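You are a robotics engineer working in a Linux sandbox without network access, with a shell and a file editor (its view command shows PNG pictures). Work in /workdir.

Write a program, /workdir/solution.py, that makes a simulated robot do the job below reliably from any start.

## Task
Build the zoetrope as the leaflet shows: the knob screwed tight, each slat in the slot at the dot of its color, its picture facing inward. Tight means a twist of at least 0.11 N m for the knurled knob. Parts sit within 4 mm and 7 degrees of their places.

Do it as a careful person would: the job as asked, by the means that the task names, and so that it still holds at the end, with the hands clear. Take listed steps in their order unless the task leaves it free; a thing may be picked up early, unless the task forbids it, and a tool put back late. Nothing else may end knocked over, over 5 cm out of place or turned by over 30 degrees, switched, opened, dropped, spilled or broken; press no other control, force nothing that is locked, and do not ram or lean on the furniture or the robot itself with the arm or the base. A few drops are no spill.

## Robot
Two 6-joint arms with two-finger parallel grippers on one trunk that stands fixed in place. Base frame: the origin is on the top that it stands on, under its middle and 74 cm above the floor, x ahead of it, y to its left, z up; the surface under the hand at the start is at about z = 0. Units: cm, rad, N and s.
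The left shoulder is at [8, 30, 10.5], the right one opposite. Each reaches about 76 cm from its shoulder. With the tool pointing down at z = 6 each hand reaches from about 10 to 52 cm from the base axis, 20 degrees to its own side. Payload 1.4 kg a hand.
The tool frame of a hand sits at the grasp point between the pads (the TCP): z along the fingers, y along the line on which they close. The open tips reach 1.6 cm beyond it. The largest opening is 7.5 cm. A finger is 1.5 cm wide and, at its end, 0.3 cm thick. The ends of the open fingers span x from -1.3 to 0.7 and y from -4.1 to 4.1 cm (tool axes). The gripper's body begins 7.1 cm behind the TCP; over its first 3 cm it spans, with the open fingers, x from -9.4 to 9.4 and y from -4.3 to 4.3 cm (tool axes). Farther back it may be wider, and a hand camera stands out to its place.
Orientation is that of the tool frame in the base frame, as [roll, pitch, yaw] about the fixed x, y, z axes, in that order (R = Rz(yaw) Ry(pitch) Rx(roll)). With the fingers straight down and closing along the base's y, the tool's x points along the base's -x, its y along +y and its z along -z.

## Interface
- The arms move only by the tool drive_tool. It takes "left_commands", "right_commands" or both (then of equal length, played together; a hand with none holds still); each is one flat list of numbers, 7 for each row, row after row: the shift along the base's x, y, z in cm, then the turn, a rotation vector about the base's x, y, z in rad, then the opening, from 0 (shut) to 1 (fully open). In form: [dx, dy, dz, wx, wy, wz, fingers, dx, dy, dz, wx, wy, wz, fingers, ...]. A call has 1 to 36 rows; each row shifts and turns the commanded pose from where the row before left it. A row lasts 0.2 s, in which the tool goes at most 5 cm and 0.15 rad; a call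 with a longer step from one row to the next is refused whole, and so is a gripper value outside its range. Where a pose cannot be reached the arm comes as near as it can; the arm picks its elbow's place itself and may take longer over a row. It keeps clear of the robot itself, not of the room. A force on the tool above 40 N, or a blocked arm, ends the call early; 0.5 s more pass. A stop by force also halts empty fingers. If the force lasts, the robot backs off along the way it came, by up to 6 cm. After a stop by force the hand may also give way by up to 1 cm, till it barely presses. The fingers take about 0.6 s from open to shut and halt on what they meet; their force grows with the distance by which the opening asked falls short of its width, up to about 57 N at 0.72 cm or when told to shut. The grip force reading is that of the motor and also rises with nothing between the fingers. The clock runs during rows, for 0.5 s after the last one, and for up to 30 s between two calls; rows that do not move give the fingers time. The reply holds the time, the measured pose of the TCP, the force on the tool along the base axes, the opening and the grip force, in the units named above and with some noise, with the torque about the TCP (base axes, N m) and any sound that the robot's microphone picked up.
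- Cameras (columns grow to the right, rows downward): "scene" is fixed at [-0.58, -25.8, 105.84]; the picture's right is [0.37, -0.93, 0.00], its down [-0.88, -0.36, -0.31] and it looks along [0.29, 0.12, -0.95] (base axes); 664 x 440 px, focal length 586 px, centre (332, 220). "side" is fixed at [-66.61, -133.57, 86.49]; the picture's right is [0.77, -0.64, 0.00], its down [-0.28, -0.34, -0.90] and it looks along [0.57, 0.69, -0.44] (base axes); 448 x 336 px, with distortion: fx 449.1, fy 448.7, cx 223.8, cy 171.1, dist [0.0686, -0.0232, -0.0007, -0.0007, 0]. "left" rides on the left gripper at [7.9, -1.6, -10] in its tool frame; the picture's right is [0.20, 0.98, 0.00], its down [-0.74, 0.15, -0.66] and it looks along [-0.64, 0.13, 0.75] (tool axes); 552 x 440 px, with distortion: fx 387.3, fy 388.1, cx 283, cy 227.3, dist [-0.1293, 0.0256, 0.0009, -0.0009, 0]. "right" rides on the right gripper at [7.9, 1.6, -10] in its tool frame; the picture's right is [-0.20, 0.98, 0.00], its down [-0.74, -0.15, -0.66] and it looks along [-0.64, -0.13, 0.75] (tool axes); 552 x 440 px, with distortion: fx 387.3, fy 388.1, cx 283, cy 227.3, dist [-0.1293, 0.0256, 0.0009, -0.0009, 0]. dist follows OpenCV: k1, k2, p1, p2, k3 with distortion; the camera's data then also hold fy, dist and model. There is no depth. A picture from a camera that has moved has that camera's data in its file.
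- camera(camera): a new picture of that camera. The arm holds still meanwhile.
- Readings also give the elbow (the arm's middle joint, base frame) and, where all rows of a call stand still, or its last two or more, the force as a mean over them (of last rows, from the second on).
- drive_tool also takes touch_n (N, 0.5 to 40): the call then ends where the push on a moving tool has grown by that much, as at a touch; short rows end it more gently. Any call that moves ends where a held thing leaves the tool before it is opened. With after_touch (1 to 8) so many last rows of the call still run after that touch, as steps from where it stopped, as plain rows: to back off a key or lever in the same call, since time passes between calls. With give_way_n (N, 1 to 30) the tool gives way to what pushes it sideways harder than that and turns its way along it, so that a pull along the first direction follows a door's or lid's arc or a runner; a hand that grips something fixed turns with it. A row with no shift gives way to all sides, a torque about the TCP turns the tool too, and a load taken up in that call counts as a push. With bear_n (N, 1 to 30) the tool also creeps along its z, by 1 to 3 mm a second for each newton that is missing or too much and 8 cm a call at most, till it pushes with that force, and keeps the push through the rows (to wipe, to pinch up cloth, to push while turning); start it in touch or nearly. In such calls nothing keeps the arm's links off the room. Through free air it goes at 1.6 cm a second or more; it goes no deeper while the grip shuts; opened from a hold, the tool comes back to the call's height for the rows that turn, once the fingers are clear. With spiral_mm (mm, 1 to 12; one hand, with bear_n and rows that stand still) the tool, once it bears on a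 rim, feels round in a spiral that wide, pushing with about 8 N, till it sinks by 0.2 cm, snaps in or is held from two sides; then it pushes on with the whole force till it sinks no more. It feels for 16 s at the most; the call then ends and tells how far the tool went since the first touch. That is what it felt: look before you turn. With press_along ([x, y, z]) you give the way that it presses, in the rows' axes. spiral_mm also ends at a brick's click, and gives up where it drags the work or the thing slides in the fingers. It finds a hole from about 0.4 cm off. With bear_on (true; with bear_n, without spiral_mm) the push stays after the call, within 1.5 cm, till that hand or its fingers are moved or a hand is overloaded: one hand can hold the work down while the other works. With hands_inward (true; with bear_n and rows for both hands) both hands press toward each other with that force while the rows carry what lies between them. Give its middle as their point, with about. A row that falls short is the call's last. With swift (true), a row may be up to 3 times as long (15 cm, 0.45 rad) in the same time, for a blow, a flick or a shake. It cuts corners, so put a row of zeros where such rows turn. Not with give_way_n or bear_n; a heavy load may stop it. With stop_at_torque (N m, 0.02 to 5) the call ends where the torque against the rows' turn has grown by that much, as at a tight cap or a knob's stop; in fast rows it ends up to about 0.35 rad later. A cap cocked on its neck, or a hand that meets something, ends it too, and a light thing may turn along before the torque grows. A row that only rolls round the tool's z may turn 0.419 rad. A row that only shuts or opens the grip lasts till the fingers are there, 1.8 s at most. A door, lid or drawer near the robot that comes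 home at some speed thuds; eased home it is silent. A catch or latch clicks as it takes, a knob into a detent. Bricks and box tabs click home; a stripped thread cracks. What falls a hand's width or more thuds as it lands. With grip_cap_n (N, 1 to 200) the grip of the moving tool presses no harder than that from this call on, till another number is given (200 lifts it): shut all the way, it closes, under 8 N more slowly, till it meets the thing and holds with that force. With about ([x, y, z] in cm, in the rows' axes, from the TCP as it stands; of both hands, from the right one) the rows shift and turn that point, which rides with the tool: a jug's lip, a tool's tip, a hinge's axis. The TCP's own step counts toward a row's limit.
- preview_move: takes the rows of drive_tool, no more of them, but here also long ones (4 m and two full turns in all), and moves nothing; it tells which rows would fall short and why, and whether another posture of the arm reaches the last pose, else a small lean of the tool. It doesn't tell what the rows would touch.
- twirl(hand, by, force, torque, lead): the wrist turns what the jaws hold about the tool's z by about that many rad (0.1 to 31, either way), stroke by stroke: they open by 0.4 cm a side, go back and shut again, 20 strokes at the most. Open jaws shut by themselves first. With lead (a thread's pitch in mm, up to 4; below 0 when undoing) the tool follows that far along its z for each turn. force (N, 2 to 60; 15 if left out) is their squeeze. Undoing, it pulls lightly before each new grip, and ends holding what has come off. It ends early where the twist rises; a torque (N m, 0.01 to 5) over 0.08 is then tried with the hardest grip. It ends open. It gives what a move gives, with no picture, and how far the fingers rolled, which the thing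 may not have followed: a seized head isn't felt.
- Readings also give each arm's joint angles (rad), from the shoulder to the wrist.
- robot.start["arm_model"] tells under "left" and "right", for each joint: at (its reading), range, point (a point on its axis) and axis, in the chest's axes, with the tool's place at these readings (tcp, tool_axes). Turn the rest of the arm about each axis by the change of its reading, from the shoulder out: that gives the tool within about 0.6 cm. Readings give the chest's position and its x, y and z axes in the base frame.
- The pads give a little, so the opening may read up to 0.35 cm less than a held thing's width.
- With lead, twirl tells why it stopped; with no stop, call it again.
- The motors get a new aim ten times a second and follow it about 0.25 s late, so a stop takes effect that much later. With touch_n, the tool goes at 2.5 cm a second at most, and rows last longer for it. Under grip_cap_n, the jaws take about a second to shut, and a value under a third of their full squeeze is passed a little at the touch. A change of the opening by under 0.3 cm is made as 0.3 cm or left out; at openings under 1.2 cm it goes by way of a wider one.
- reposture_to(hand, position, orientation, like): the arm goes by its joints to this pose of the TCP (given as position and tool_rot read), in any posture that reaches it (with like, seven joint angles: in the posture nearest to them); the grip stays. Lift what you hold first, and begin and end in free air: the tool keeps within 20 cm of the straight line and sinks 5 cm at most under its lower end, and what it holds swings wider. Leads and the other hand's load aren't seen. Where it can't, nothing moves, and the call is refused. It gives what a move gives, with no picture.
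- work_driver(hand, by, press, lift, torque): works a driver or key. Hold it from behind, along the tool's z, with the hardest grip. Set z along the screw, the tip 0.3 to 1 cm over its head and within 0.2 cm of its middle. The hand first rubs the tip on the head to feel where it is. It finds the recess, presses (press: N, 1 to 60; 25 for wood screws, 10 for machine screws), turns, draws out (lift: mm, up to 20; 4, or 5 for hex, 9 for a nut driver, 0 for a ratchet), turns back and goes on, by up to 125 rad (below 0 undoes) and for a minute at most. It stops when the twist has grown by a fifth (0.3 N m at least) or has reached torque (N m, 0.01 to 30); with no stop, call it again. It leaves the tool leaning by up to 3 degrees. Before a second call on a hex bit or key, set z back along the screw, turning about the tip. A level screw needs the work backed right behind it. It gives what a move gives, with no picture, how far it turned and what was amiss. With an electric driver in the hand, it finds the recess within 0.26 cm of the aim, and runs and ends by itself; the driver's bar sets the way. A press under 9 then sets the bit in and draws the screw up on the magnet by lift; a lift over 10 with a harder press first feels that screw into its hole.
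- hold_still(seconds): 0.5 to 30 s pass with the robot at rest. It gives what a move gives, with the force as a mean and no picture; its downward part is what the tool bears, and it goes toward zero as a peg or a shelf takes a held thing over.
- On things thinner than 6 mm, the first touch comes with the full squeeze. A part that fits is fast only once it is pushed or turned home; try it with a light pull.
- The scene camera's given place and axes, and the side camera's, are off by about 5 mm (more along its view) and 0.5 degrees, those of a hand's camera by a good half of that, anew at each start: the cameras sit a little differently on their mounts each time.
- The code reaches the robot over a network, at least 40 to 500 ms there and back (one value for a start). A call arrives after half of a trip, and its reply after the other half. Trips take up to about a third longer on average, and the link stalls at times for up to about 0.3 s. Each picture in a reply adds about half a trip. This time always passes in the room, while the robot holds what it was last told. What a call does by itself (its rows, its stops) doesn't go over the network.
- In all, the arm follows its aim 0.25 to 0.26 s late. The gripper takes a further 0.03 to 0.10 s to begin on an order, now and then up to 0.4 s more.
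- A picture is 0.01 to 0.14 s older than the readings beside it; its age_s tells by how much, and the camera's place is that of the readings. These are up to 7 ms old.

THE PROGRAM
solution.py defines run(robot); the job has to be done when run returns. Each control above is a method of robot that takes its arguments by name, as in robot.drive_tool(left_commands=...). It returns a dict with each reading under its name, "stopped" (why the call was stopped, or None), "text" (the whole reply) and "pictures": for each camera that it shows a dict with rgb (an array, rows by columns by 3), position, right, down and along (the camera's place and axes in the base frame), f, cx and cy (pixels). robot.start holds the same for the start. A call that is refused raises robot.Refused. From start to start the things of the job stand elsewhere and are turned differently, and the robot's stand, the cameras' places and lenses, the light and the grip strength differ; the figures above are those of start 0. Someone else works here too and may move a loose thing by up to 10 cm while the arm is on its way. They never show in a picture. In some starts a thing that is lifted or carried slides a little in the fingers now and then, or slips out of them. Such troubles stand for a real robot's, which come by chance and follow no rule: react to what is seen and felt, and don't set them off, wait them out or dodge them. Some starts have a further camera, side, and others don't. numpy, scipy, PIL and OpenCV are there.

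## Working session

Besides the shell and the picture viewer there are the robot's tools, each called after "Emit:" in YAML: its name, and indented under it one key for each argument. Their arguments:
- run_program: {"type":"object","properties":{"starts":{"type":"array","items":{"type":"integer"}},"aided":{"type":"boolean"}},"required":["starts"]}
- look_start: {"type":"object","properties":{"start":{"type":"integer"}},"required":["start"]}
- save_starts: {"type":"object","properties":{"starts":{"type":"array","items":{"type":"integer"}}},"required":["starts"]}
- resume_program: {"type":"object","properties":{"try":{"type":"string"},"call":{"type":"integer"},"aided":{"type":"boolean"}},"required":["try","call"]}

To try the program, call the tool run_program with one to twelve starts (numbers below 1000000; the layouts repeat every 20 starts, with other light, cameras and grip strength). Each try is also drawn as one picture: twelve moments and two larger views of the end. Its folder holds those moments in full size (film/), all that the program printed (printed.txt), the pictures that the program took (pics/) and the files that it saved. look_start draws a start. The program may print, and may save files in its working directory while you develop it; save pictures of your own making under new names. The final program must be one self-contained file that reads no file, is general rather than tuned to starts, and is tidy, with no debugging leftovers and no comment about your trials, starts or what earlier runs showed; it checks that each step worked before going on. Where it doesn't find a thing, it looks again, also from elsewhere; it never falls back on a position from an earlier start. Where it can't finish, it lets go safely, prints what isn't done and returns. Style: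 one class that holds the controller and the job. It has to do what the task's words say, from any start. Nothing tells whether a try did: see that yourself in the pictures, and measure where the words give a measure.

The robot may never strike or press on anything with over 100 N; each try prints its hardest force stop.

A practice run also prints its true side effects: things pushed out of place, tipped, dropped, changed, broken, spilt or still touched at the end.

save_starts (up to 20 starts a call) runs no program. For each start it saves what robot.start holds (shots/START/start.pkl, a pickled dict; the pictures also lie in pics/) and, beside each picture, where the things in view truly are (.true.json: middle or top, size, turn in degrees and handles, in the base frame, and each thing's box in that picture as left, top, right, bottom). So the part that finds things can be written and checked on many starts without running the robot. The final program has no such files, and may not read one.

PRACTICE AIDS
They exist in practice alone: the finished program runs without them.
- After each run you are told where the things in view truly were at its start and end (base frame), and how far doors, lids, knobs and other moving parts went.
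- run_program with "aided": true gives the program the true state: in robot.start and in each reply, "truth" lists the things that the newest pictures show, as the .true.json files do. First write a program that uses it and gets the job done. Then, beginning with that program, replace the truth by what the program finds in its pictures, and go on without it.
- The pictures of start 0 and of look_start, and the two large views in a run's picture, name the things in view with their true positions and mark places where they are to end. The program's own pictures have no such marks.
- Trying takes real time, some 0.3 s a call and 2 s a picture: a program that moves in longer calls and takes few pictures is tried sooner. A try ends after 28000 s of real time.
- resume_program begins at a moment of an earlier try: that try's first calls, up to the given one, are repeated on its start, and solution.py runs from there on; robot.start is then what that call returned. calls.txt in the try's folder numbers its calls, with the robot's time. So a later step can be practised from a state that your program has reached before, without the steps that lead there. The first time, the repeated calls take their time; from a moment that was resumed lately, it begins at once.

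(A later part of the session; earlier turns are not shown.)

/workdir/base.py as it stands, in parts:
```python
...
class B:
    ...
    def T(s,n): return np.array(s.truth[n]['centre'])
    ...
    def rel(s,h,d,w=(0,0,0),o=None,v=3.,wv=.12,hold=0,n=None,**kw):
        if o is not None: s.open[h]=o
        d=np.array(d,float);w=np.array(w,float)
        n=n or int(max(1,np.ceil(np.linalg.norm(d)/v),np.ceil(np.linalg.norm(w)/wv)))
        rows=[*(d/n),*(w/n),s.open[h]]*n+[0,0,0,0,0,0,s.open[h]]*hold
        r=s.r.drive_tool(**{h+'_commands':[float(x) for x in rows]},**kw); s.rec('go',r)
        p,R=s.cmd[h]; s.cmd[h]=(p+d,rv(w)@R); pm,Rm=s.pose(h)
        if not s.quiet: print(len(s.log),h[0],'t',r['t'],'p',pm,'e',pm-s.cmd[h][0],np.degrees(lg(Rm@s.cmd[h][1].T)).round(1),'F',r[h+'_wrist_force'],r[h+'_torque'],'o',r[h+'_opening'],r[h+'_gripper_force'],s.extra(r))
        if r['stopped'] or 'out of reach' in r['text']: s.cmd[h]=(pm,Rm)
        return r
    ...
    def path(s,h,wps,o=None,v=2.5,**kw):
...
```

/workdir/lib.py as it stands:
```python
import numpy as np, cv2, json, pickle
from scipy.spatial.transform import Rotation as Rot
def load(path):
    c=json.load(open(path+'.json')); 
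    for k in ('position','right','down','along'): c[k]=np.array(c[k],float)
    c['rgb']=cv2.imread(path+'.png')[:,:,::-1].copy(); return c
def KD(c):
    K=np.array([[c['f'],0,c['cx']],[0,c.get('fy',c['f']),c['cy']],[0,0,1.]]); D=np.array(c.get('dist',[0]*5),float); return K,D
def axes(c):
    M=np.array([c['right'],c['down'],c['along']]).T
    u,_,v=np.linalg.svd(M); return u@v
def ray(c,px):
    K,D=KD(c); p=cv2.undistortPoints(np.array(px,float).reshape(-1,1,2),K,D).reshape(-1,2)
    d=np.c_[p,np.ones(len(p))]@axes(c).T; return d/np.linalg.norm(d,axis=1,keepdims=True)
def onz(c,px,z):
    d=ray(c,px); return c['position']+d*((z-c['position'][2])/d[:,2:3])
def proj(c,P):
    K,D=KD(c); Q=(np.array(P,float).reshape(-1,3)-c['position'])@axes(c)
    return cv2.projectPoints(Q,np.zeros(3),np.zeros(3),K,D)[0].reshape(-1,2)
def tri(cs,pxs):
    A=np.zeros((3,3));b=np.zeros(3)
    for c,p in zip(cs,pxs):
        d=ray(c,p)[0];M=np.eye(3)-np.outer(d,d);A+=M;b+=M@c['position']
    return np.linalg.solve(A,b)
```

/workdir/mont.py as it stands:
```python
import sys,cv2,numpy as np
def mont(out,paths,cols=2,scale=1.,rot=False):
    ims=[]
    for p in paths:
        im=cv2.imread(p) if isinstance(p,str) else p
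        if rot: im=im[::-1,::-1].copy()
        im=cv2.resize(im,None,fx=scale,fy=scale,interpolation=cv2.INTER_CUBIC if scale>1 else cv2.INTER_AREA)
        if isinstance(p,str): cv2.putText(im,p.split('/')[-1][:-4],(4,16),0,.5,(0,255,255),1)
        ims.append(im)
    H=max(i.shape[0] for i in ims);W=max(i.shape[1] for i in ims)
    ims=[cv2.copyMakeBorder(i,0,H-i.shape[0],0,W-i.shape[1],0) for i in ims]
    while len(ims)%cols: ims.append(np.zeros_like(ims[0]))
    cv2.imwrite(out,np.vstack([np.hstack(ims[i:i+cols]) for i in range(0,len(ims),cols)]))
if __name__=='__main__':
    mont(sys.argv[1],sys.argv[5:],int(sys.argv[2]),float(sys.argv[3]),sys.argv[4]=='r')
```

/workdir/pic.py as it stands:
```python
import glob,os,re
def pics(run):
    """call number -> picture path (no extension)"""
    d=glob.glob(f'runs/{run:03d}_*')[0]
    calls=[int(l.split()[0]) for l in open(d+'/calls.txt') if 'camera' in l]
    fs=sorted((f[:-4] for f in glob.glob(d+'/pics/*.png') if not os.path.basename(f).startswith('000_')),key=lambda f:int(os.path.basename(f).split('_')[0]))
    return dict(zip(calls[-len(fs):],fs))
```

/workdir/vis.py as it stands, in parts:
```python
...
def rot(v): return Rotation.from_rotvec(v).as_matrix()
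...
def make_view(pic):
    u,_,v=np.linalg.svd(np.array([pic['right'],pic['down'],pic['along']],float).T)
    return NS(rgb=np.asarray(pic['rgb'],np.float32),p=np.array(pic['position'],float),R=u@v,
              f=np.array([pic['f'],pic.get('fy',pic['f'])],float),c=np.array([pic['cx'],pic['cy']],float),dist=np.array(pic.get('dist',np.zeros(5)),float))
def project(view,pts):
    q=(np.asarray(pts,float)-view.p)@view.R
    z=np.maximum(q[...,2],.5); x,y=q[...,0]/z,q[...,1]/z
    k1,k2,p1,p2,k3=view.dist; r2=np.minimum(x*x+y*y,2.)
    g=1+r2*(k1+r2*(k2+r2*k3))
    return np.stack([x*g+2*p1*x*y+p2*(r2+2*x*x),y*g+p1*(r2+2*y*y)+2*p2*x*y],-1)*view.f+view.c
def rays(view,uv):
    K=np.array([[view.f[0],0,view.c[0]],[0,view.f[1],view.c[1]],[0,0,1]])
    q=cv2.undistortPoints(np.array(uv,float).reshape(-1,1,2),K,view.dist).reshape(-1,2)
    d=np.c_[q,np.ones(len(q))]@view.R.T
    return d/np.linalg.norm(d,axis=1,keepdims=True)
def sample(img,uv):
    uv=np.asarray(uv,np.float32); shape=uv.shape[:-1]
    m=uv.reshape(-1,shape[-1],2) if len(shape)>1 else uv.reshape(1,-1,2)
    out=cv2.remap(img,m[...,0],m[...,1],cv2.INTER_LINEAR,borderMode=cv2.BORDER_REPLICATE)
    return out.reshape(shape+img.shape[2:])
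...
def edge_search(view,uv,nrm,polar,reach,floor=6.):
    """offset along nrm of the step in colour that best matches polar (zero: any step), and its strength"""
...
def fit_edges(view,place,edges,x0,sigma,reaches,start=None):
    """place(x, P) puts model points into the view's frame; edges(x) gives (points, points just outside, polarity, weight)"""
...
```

```bash
cd /workdir && python3 -c "
import pickle
for s in (4,6):
  L=pickle.load(open(f'runs/007_start{s}/log.pkl','rb'))
  for i,(t,r,p) in enumerate(L[:14]):
    if 'reach' in r['text']: print(s,i+1,r['right_position'],r['right_joint angles'],[l for l in r['text'].split('\n') if 'reach' in l])
"
python3 -c "
from pic import pics
from mont import mont
P=pics(4); ks=sorted(P); print(ks)
mont('v/a.png',[P[k]+'.png' for k in (3,6,18,21,23,25,33,35,37,63,65,67)if k in P],4,.9,True)
"; cat runs/004_start0/printed.txt | grep pic | tr '\n' ' '
```

```text
4 7 [20.01, -35.67, 5.41] [-0.298, -0.271, 0.0, 2.342, 1.072, 1.569, -0.298] ["right hand out of reach, approached as far as the arm can: row 1 (row 1: the arm would meet the robot's body; short by 2.8 cm and 0.0 rad)"]
4 8 [20.0, -35.67, 5.41] [-0.298, -0.271, 0.0, 2.342, 1.072, 1.569, -0.298] ["right hand out of reach, approached as far as the arm can: row 1 (row 1: the arm would meet the robot's body; short by 1.6 cm and 0.0 rad)"]
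6 6 [19.01, -34.49, 7.22] [-0.255, -0.344, 0.0, 2.32, 1.166, 1.569, -0.255] ["right hand out of reach, approached as far as the arm can: row 3 (row 3: the arm would meet the robot's body; short by 1.9 cm and 0.0 rad)"]
6 7 [19.0, -34.49, 7.21] [-0.255, -0.344, 0.0, 2.32, 1.166, 1.569, -0.255] ["right hand out of reach, approached as far as the arm can: row 1 (row 1: the arm would meet the robot's body; short by 2.4 cm and 0.0 rad)"]
6 8 [19.0, -34.49, 7.21] [-0.255, -0.344, 0.0, 2.32, 1.166, 1.569, -0.255] ["right hand out of reach, approached as far as the arm can: row 1 (row 1: the arm would meet the robot's body; short by 2.4 cm and 0.0 rad)"]
[3, 6, 12, 14, 16, 19, 22, 24, 26, 29, 31, 33, 35, 37, 39, 41, 43, 45, 47, 49, 51, 53, 55, 58, 61, 63, 65, 68, 70, 72, 74, 76, 78, 80, 82, 84, 86, 88, 90, 93, 96, 98, 100, 103, 105, 107, 109, 111, 113, 115, 117, 119]
3 pic right 6 pic right 12 pic right 14 pic right 16 pic right 19 pic right 22 pic right 24 pic right 26 pic right 29 pic right 31 pic right 33 pic right 35 pic right 37 pic right 39 pic right 41 pic right 43 pic right 45 pic right 47 pic right 49 pic right 51 pic right 53 pic right 55 pic right 58 pic right 61 pic right 63 pic right 65 pic right 68 pic right 70 pic right 72 pic right 74 pic right 76 pic right 78 pic right 80 pic right 82 pic right 84 pic right 86 pic right 88 pic right 90 pic right 93 pic right 96 pic right 98 pic right 100 pic right 103 pic right 105 pic right 107 pic right 109 pic right 111 pic right 113 pic right 115 pic right 117 pic right 119 pic right 
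```

```bash
cd /workdir && python3 -c "
from pic import pics
from mont import mont
P=pics(4)
mont('v/a.png',[P[k]+'.png' for k in (3,6,16,19,22,26,35,39,55,63,65,72,90,93,100,109)],4,.88,True)
"
```

```text
(no output)
```

View /workdir/v/a.png

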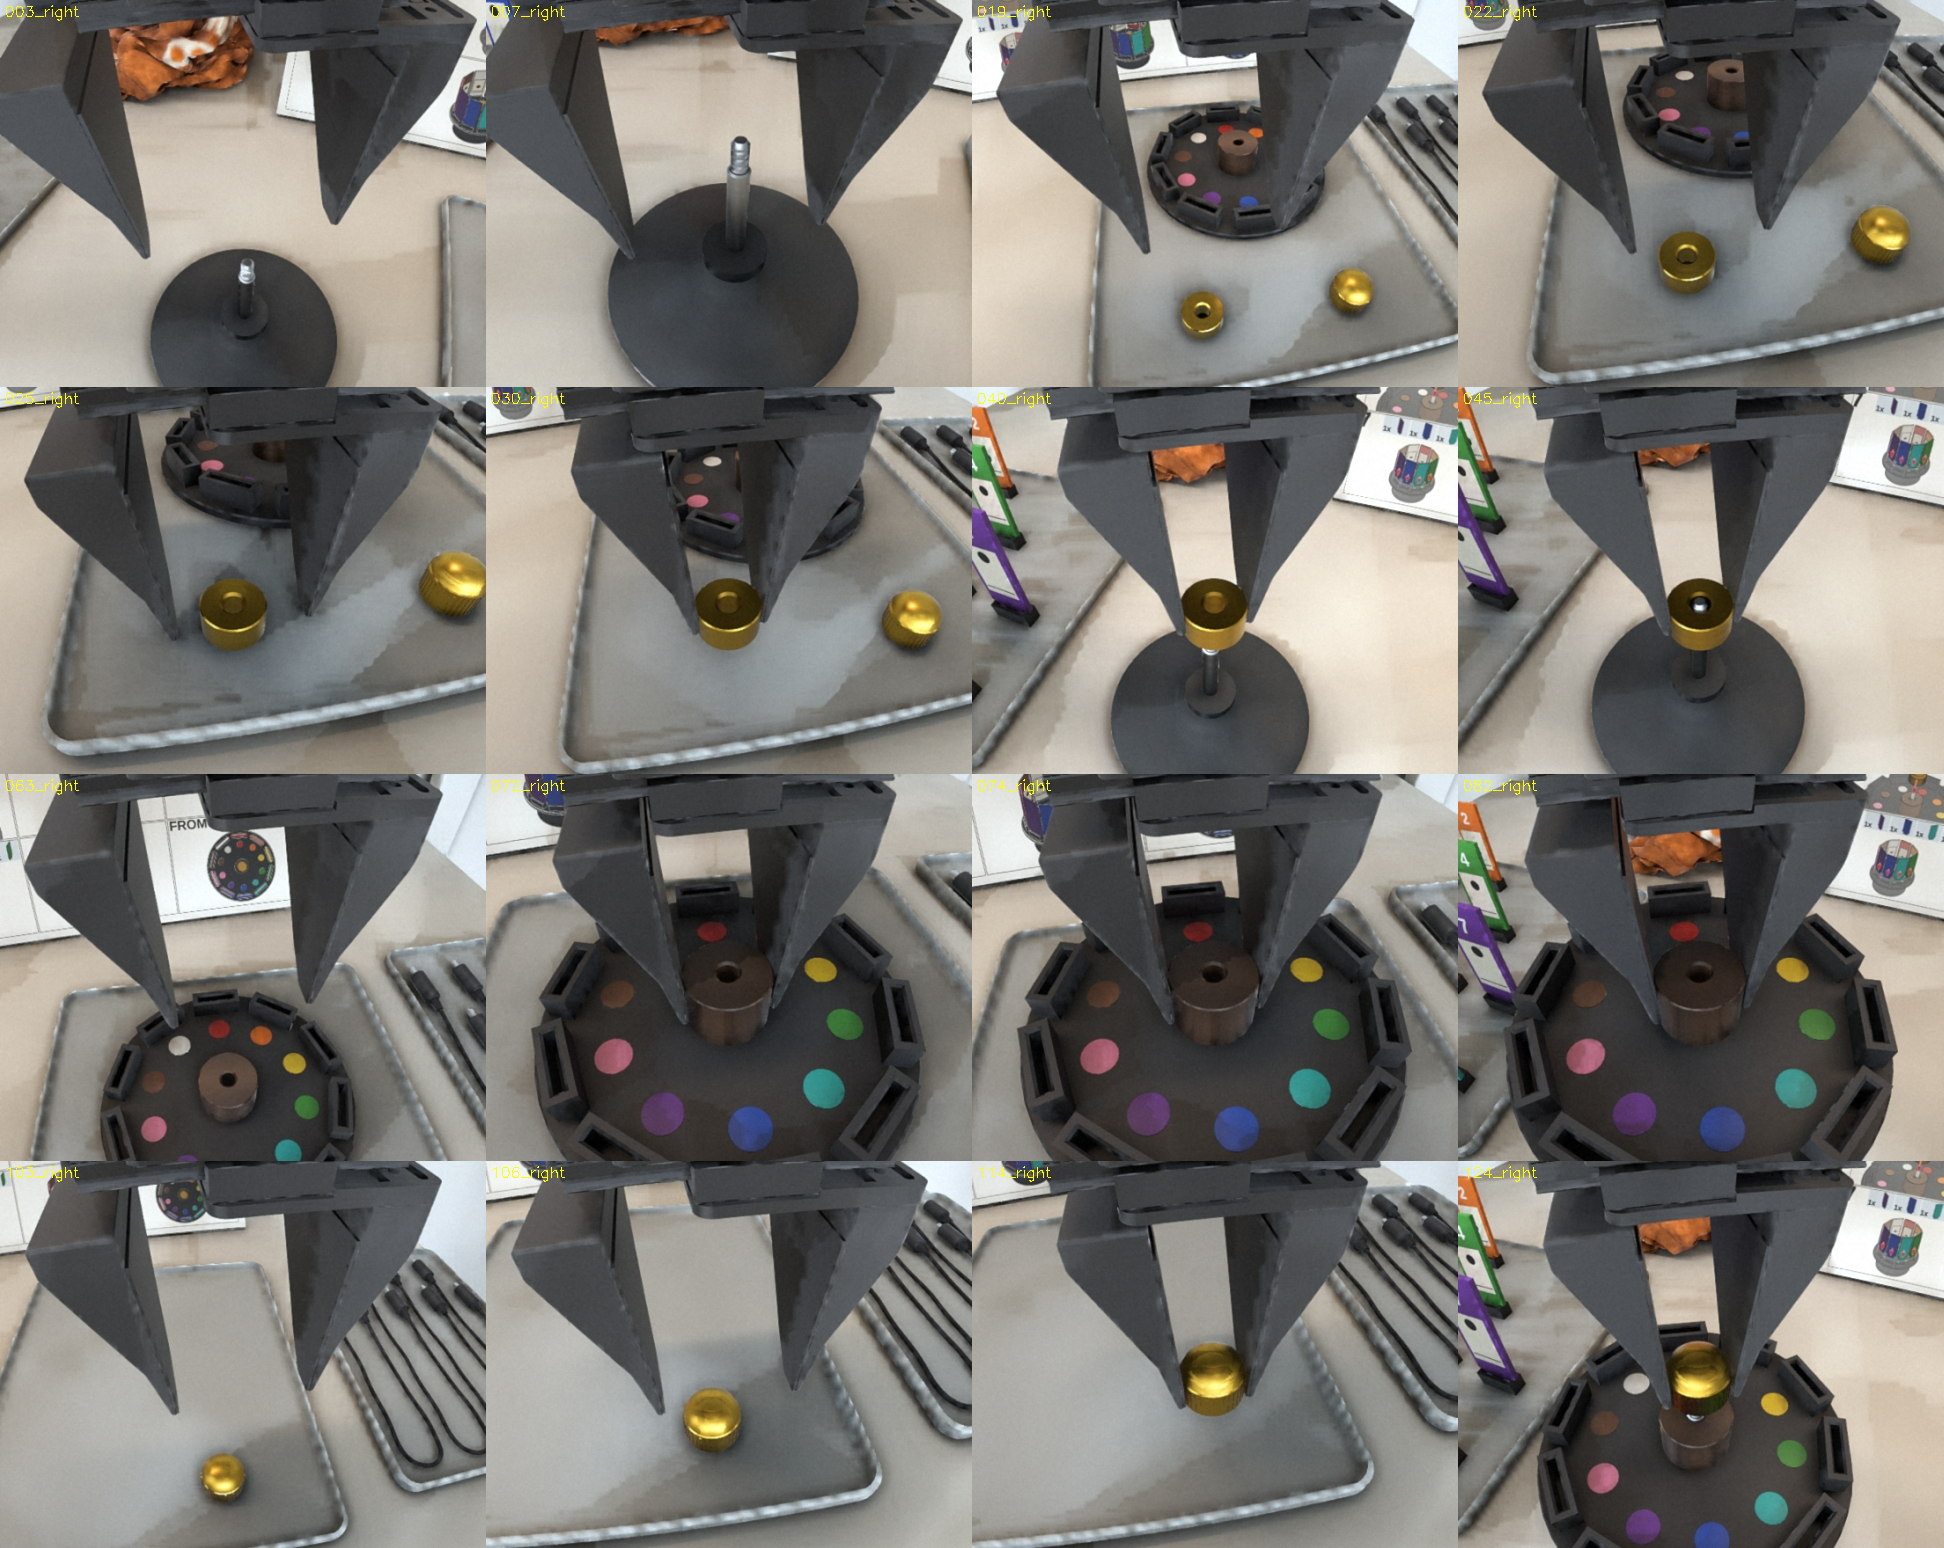

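```bash
cd /workdir && python3 -c "
from pic import pics
import cv2,numpy as np
P=pics(4); Q=pics(6)
ims=[]
for p in (P[3],P[16],P[35],Q[140]):
    im=cv2.imread(p+'.png')[::-1,::-1][0:330,40:520].astype(np.float32)
    im=(np.clip(im/255,0,1)**.6*255).astype(np.uint8)
    ims.append(cv2.resize(im,None,fx=2,fy=2,interpolation=cv2.INTER_CUBIC))
cv2.imwrite('v/a.png',np.vstack([np.hstack(ims[:2]),np.hstack(ims[2:])]))
"
```

```text
(no output)
```

View /workdir/v/a.png

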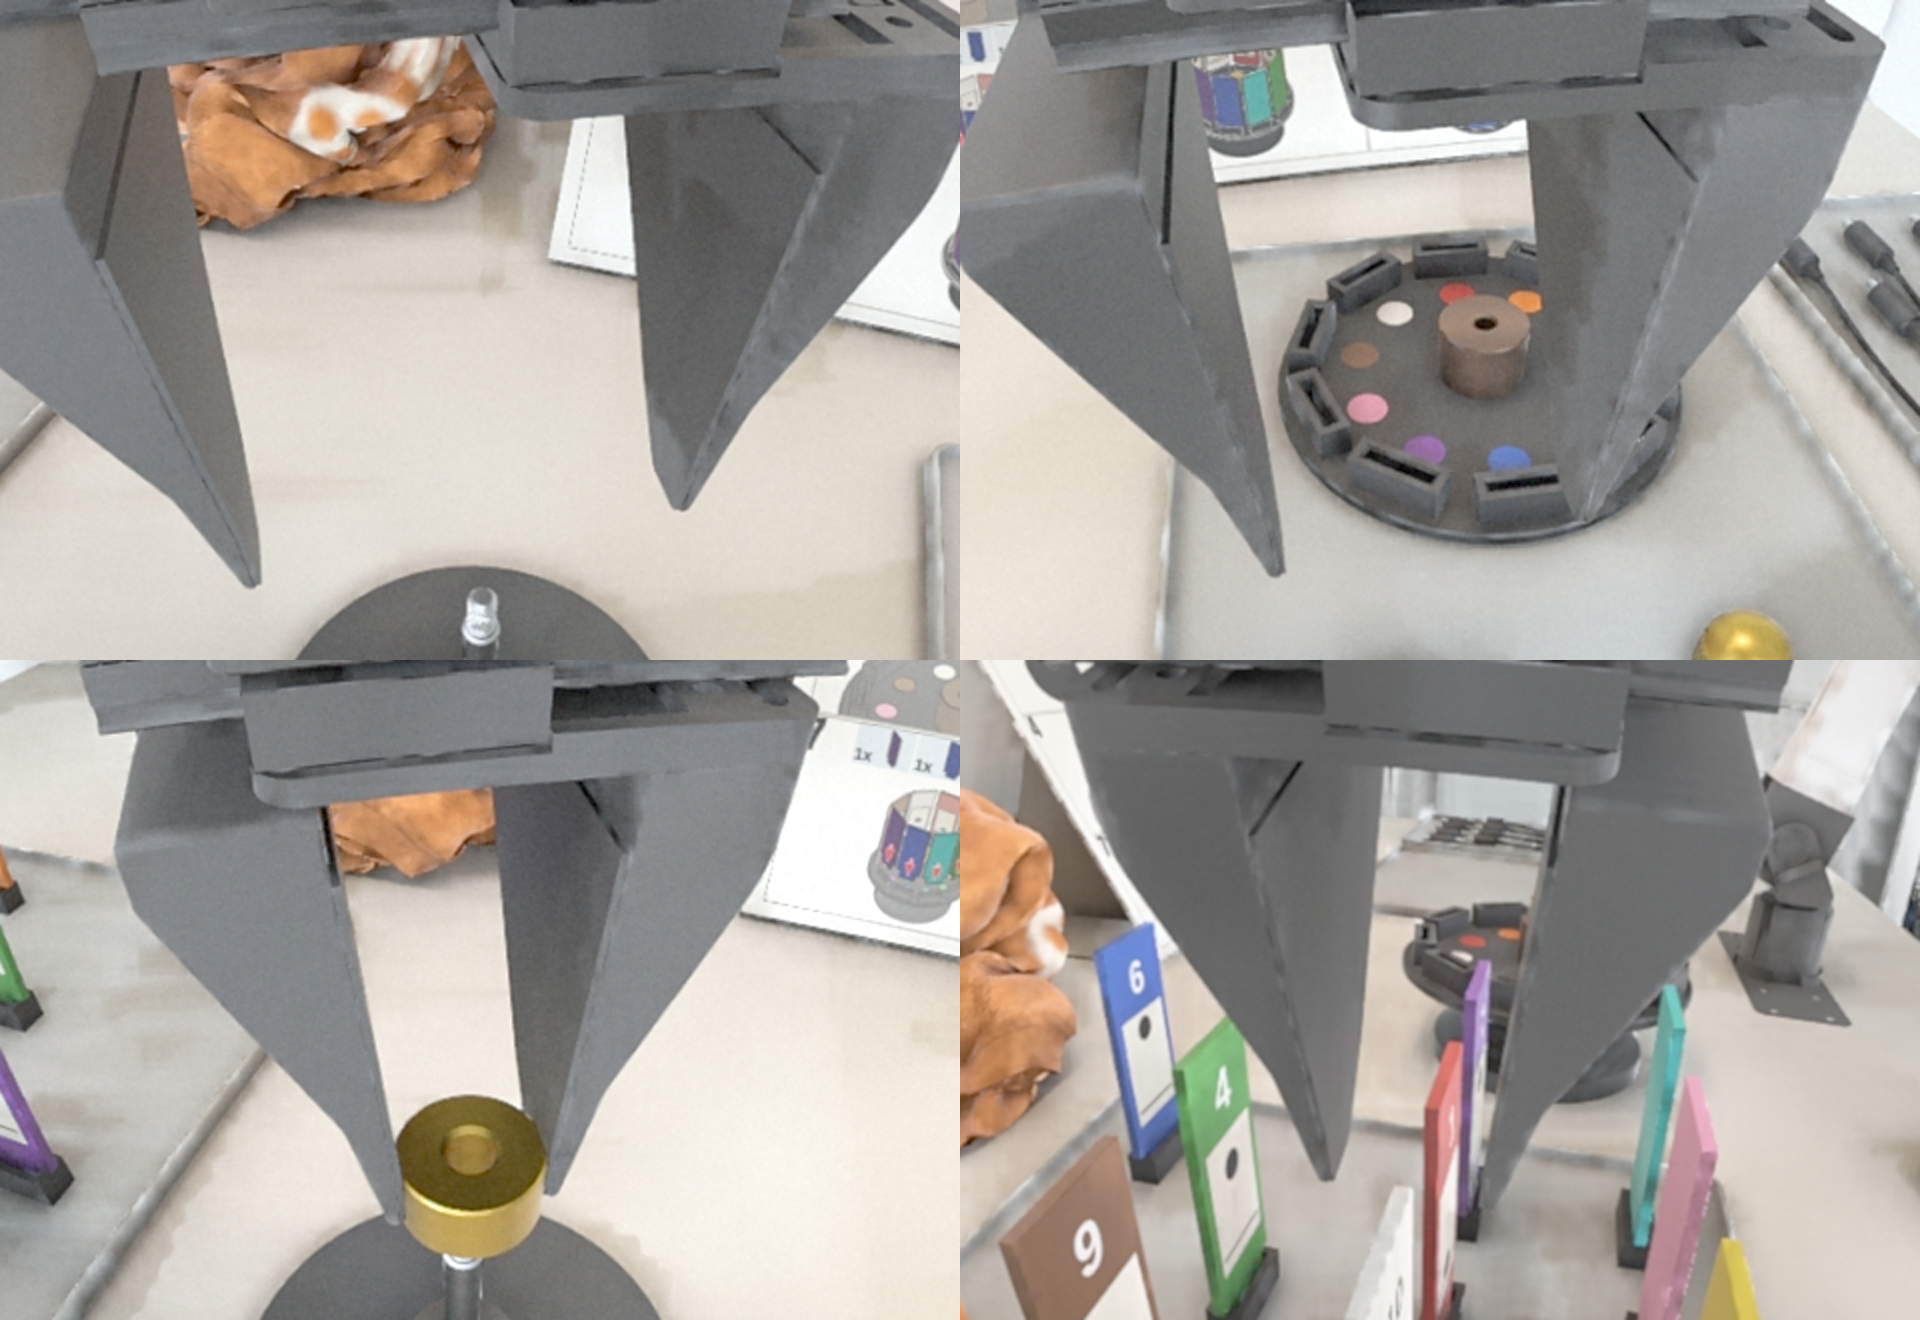

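```bash
cd /workdir && cat > data.py <<'EOF'
import glob,os,pickle,numpy as np
from scipy.spatial.transform import Rotation as Rot
from lib import load
def pics(d):
    calls=[int(l.split()[0]) for l in open(d+'/calls.txt') if 'camera' in l]
    fs=sorted((f[:-4] for f in glob.glob(d+'/pics/*.png') if not os.path.basename(f).startswith('000_')),key=lambda f:int(os.path.basename(f).split('_')[0]))
    return fs
def records(d):
    """(path, camera, readings, truth) of each picture of a run made with base.py"""
    log=pickle.load(open(d+'/log.pkl','rb')); n=sum(t=='cam' for t,_,_ in log); fs=pics(d)[-n:]; st=None; out=[]
    for tag,r,p in log:
        if tag=='cam': out.append((fs[len(out)],list(p)[0],st,{x['name']:x for x in r.get('truth',[])}))
        else: st=r
    return out
def tool(st,h): return np.array(st[h+'_position'],float),Rot.from_euler('xyz',st[h+'_tool_rot']).as_matrix()
EOF
cat > t_fing.py <<'EOF'
from vis import *
from data import *
np.set_printoptions(precision=2,suppress=True,linewidth=200)
def toolview(pic,st,h):
    v=make_view(pic); p,R=tool(st,h); v.p=(v.p-p)@R; v.R=R.T@v.R; return v
R4=records('runs/004_start0'); byname={os.path.basename(r[0]):r for r in R4}
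def ray(name,u,w):
    f,c,st,_=byname[name]; v=toolview(load(f),st,c); return v.p,rays(v,[551-(40+u/2),439-w/2])[0],st[c+'_opening']
def tri(obs,s):
    A=np.zeros((3,3));b=np.zeros(3)
    for o in obs:
        p,d,op=ray(*o); M=np.eye(3)-np.outer(d,d); A+=M; b+=M@(p-[0,s*op/2,0])
    return np.linalg.solve(A,b)
a,b,c='003_right','019_right','040_right'
print(ray(a,0,0),ray(b,0,0)[2],ray(c,0,0)[2])
print('L kink',tri([(a,178,500),(b,252,487),(c,345,472)],1))
print('L tipo',tri([(a,246,585),(b,310,573),(c,388,560)],1))
print('L tipi',tri([(a,260,581),(b,324,572),(c,402,560)],1))
print('R kink',tri([(a,752,408),(b,683,422),(c,603,440)],-1))
print('R tipo',tri([(a,688,508),(b,628,520),(c,558,532)],-1))
print('R high',tri([(a,955,170),(b,868,190),(c,770,210)],-1))
print('R rear',tri([(a,655,468),(b,600,478)],-1))
for n,s,u,w in ((a,1,167,70),(a,1,258,525),(a,-1,625,120),(a,-1,655,468),(a,-1,672,505),(a,-1,820,175),(a,1,100,262)):
    p,d,op=ray(n,u,w); print(s,u,w,p+d*(s*op/2-p[1])/d[1])
p,d,op=ray(c,133,245); print(p+d*(-3-p[2])/d[2],p+d*(-4-p[2])/d[2])
EOF
python3 t_fing.py
```

```text
(array([  7.97,   1.77, -10.01]), array([-0.91,  0.31,  0.27]), 7.5) 5.26 2.48
L kink [ 0.87  0.68 -0.97]
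L tipo [0.91 0.21 1.59]
L tipi [ 0.9  -0.02  1.63]
R kink [ 0.96 -0.76 -0.95]
R tipo [ 0.77 -0.41  1.9 ]
R high [ 1.56 -1.8  -5.43]
R rear [-0.79 -0.51  2.71]
1 167 70 [-3.92  3.75 -5.11]
1 258 525 [-0.34  3.75  1.73]
-1 625 120 [-4.   -3.75 -3.41]
-1 655 468 [-0.05 -3.75  1.62]
-1 672 505 [ 0.83 -3.75  1.63]
-1 820 175 [ 1.39 -3.75 -5.53]
1 100 262 [ 2.09  3.75 -5.98]
[-2.66  4.68 -3.  ] [-1.16  4.26 -4.  ]
```

```bash
cd /workdir && cat > t_fing2.py <<'EOF'
from vis import *
from data import *
from scipy.optimize import least_squares
np.set_printoptions(precision=3,suppress=True,linewidth=200)
def toolview(pic,st,h):
    v=make_view(pic); p,R=tool(st,h); v.p=(v.p-p)@R; v.R=R.T@v.R; return v
S=[]
for s in range(20):
    st=pickle.load(open(f'shots/{s}/start.pkl','rb'))
    for h in('left','right'): S.append(((s,h),toolview(st['pictures'][h],st,h),st[h+'_opening']))
for d,s in [('runs/004_start0',0),('runs/006_start0',0)]+[(f'runs/007_start{s}',s) for s in range(1,7)]:
    seen={}
    for f,c,st,_ in records(d):
        if c in('left','right') and st and (st[c+'_gripper_force']<5):
            k=(c,round(st[c+'_opening'])); seen[k]=seen.get(k,0)+1
            if seen[k]<=2: S.append(((s,c),toolview(load(f),st,c),st[c+'_opening']))
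print(len(S))
V=np.array([[1.5,1.9,-5.4],[.8,.72,-.95],[.7,.25,1.6],[.7,0,1.6],[-.25,0,1.6],[-4,0,-3.5]])
SEG=[(0,1,np.linspace(.3,.9,10)),(1,2,np.linspace(.1,.9,10)),(2,3,np.array([.4,.6])),(3,4,np.linspace(.25,.75,4)),(4,5,np.linspace(.08,.7,12))]
def pts(V,op,eye):
    E=[]
    for s in(1,-1):
        W=V*[1,s,1]+[0,s*op/2,0]; mid=np.array([0,s*(op/2+.3),-2.])
        for i,j,u in SEG:
            if i>=3 and s*eye[1]>op/2-.5: continue
            P=W[i]+u[:,None]*(W[j]-W[i]); T=np.broadcast_to((W[j]-W[i])/np.linalg.norm(W[j]-W[i]),P.shape)
            O=np.broadcast_to([0,s,0] if i<2 else [0,0,1] if i==2 else [0,-s,0],P.shape)
            E.append((P,T,O,np.full(P.shape,3**-.5),np.ones(len(P))))
    return [np.concatenate(x) for x in zip(*E)]
def placer(v): return lambda x,P:(P-v.p)@rot(x[3:]).T+v.p+x[:3]
sig=np.array([.3,.3,.3,.006,.006,.006])
X={}
def coarse(v,op):
    P,T,O,_,_=pts(V,op,v.p); g=np.arange(-.8,.81,.08); d=np.stack(np.meshgrid(g,g,g[::2]),-1).reshape(-1,3)@v.R.T
    uv=project(v,P); t=project(v,P+.02*T)-uv; o=project(v,P+.02*O)-uv; n=np.c_[t[:,1],-t[:,0]]; n/=np.linalg.norm(n,axis=1,keepdims=True); n*=np.sign((n*o).sum(1))[:,None]
    grey=cv2.GaussianBlur(np.log(v.rgb.mean(2)+10),(0,0),1.2); uv=project(v,P+d[:,None])
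    sc=np.clip(sample(grey,uv+2.5*n)-sample(grey,uv-2.5*n),-.1,.5).mean(1); return np.r_[d[sc.argmax()],0,0,0]
F=[]
for k,v,op in S:
    r=fit_edges(v,placer(v),lambda x:pts(V,op,v.p),np.zeros(6),sig,(4,3,2),start=coarse(v,op)); F.append(r)
    if r.share>.6: X.setdefault(k,r.x)
keys=list(X); print(len(keys))
for it in range(3):
    obs=[]
    for k,v,op in S:
        if k not in X: continue
        P,T,O,pol,_=pts(V,op,v.p); pl=placer(v); x=X[k]
        uv=project(v,pl(x,P)); t=project(v,pl(x,P+.02*T))-uv; o=project(v,pl(x,P+.02*O))-uv; n=np.c_[t[:,1],-t[:,0]]; n/=np.linalg.norm(n,axis=1,keepdims=True); n*=np.sign((n*o).sum(1))[:,None]
        off,st=edge_search(v,uv,n,pol,3); m=st>20; obs.append((k,v,op,m,(uv+n*off[:,None])[m],n[m]))
    V0=V.copy(); free=np.ones((6,3),bool); free[3:,1]=False
    def res(z):
        W=V0.copy(); W[free]+=z[:15]; xs=z[15:].reshape(-1,6)
        out=[((project(v,placer(v)(xs[keys.index(k)],pts(W,op,v.p)[0][m]))-g)*n).sum(1)/.4 for k,v,op,m,g,n in obs]
        out=np.concatenate(out); out=np.sign(out)*np.sqrt(2*np.log1p(out**2/2))*.5
        return np.r_[out,(xs/sig).ravel(),z[:15]/.3]
    from scipy.sparse import lil_matrix
    z0=np.r_[np.zeros(15),np.concatenate([X[k] for k in keys])]; N=len(res(z0)); sp=lil_matrix((N,len(z0)),dtype=int); i=0
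    for k,v,op,m,g,n in obs: j=15+6*keys.index(k); sp[i:i+len(g),:15]=1; sp[i:i+len(g),j:j+6]=1; i+=len(g)
    for j in range(6*len(keys)): sp[i+j,15+j]=1
    for j in range(15): sp[N-15+j,j]=1
    z=least_squares(res,z0,jac_sparsity=sp,x_scale=np.r_[np.full(15,.1),np.tile(sig,len(keys))],max_nfev=20).x
    V[free]+=z[:15]; X=dict(zip(keys,z[15:].reshape(-1,6))); print(V.round(3).tolist(),np.median(np.abs(res(z)[:i]))*.8)
A=np.array(list(X.values())); print(A.mean(0),A.std(0))
for k,v,op in S[38:]:
    r=fit_edges(v,placer(v),lambda x:pts(V,op,v.p),np.zeros(6),sig,(4,3,2),start=coarse(v,op)); print(k,op,placer(v)(r.x,np.zeros(3)),round(r.share,2),round(r.rms,2),np.sqrt(np.diag(r.cov))[:3])
EOF
time python3 t_fing2.py
```

```text
60
35
[[1.055, 2.197, -5.499], [0.853, 0.676, -1.344], [0.703, 0.254, 1.588], [0.611, 0.0, 1.567], [-0.541, 0.0, 1.571], [-4.273, 0.0, -3.544]] 0.20547862348052448
[[0.901, 2.328, -5.522], [0.786, 0.689, -1.3], [0.715, 0.234, 1.585], [0.569, 0.0, 1.549], [-0.593, 0.0, 1.541], [-4.245, 0.0, -3.518]] 0.19166143148202552
[[0.889, 2.336, -5.52], [0.78, 0.69, -1.301], [0.711, 0.234, 1.581], [0.559, 0.0, 1.555], [-0.602, 0.0, 1.537], [-4.251, 0.0, -3.517]] 0.1953376753489665
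[-0.002 -0.008 -0.     0.001  0.    -0.001] [0.258 0.19  0.279 0.004 0.002 0.005]
(19, 'left') 7.5 [-0.403  0.148  0.413] 0.99 0.29 [0.032 0.062 0.036]
(19, 'right') 7.5 [-0.105  0.229  0.048] 0.92 0.35 [0.038 0.068 0.037]
(0, 'right') 7.5 [0.25  0.011 0.17 ] 0.99 0.26 [0.031 0.062 0.035]
(0, 'right') 7.5 [ 0.182 -0.023  0.158] 0.8 0.33 [0.038 0.075 0.042]
(0, 'right') 5.26 [ 0.173 -0.042  0.172] 0.74 0.54 [0.046 0.064 0.062]
(0, 'right') 5.26 [ 0.189 -0.001  0.139] 0.96 0.26 [0.034 0.055 0.042]
(0, 'right') 4.49 [ 0.174 -0.03   0.277] 0.73 0.48 [0.063 0.062 0.081]
(0, 'right') 4.49 [ 0.186 -0.01   0.103] 0.98 0.23 [0.04  0.056 0.056]
(0, 'left') 2.63 [-0.011 -0.002 -0.039] 0.93 0.35 [0.057 0.049 0.083]
(0, 'left') 2.63 [-0.034 -0.    -0.009] 0.97 0.3 [0.053 0.05  0.076]
(1, 'right') 5.3 [ 0.394 -0.413 -0.27 ] 0.45 0.63 [0.073 0.066 0.098]
(1, 'right') 5.28 [-0.207 -0.362  0.44 ] 0.76 0.35 [0.045 0.062 0.057]
(2, 'right') 5.29 [ 0.39  -0.161 -0.497] 0.78 0.36 [0.036 0.056 0.052]
(2, 'right') 5.29 [ 0.246 -0.215 -0.484] 0.83 0.37 [0.039 0.06  0.047]
(3, 'right') 5.3 [ 0.081 -0.072  0.26 ] 0.84 0.29 [0.036 0.058 0.047]
(3, 'right') 5.27 [ 0.033 -0.084  0.206] 0.79 0.29 [0.036 0.062 0.051]
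(4, 'right') 5.3 [-0.257 -0.541  0.065] 0.67 0.38 [0.05  0.058 0.07 ]
(4, 'right') 5.28 [-0.303 -0.539 -0.051] 0.84 0.4 [0.037 0.058 0.055]
(5, 'right') 5.29 [-0.529  0.255  0.708] 0.63 0.57 [0.063 0.066 0.086]
(5, 'right') 5.24 [-0.186  0.097  0.02 ] 0.82 0.39 [0.04  0.061 0.05 ]
(6, 'right') 5.29 [-0.059 -0.013  0.025] 0.74 0.37 [0.037 0.057 0.056]
(6, 'right') 5.24 [-0.132 -0.031  0.099] 0.84 0.3 [0.036 0.06  0.047]
real	0m15.848s
user	0m15.441s
sys	0m0.656s
```

```bash
cd /workdir && python3 -c "
from data import *
import cv2
ims=[]
for s in (1,3,5):
  R=[r for r in records(f'runs/007_start{s}') if r[1]=='left']
  row=[]
  for f,c,st,t in R:
    im=cv2.imread(f+'.png')[::-1,::-1][185:440,215:305]
    row.append(cv2.resize(im,None,fx=2,fy=2,interpolation=cv2.INTER_CUBIC))
  ims.append(np.hstack(row))
cv2.imwrite('v/a.png',np.vstack(ims))
"
```

```text
(no output)
```

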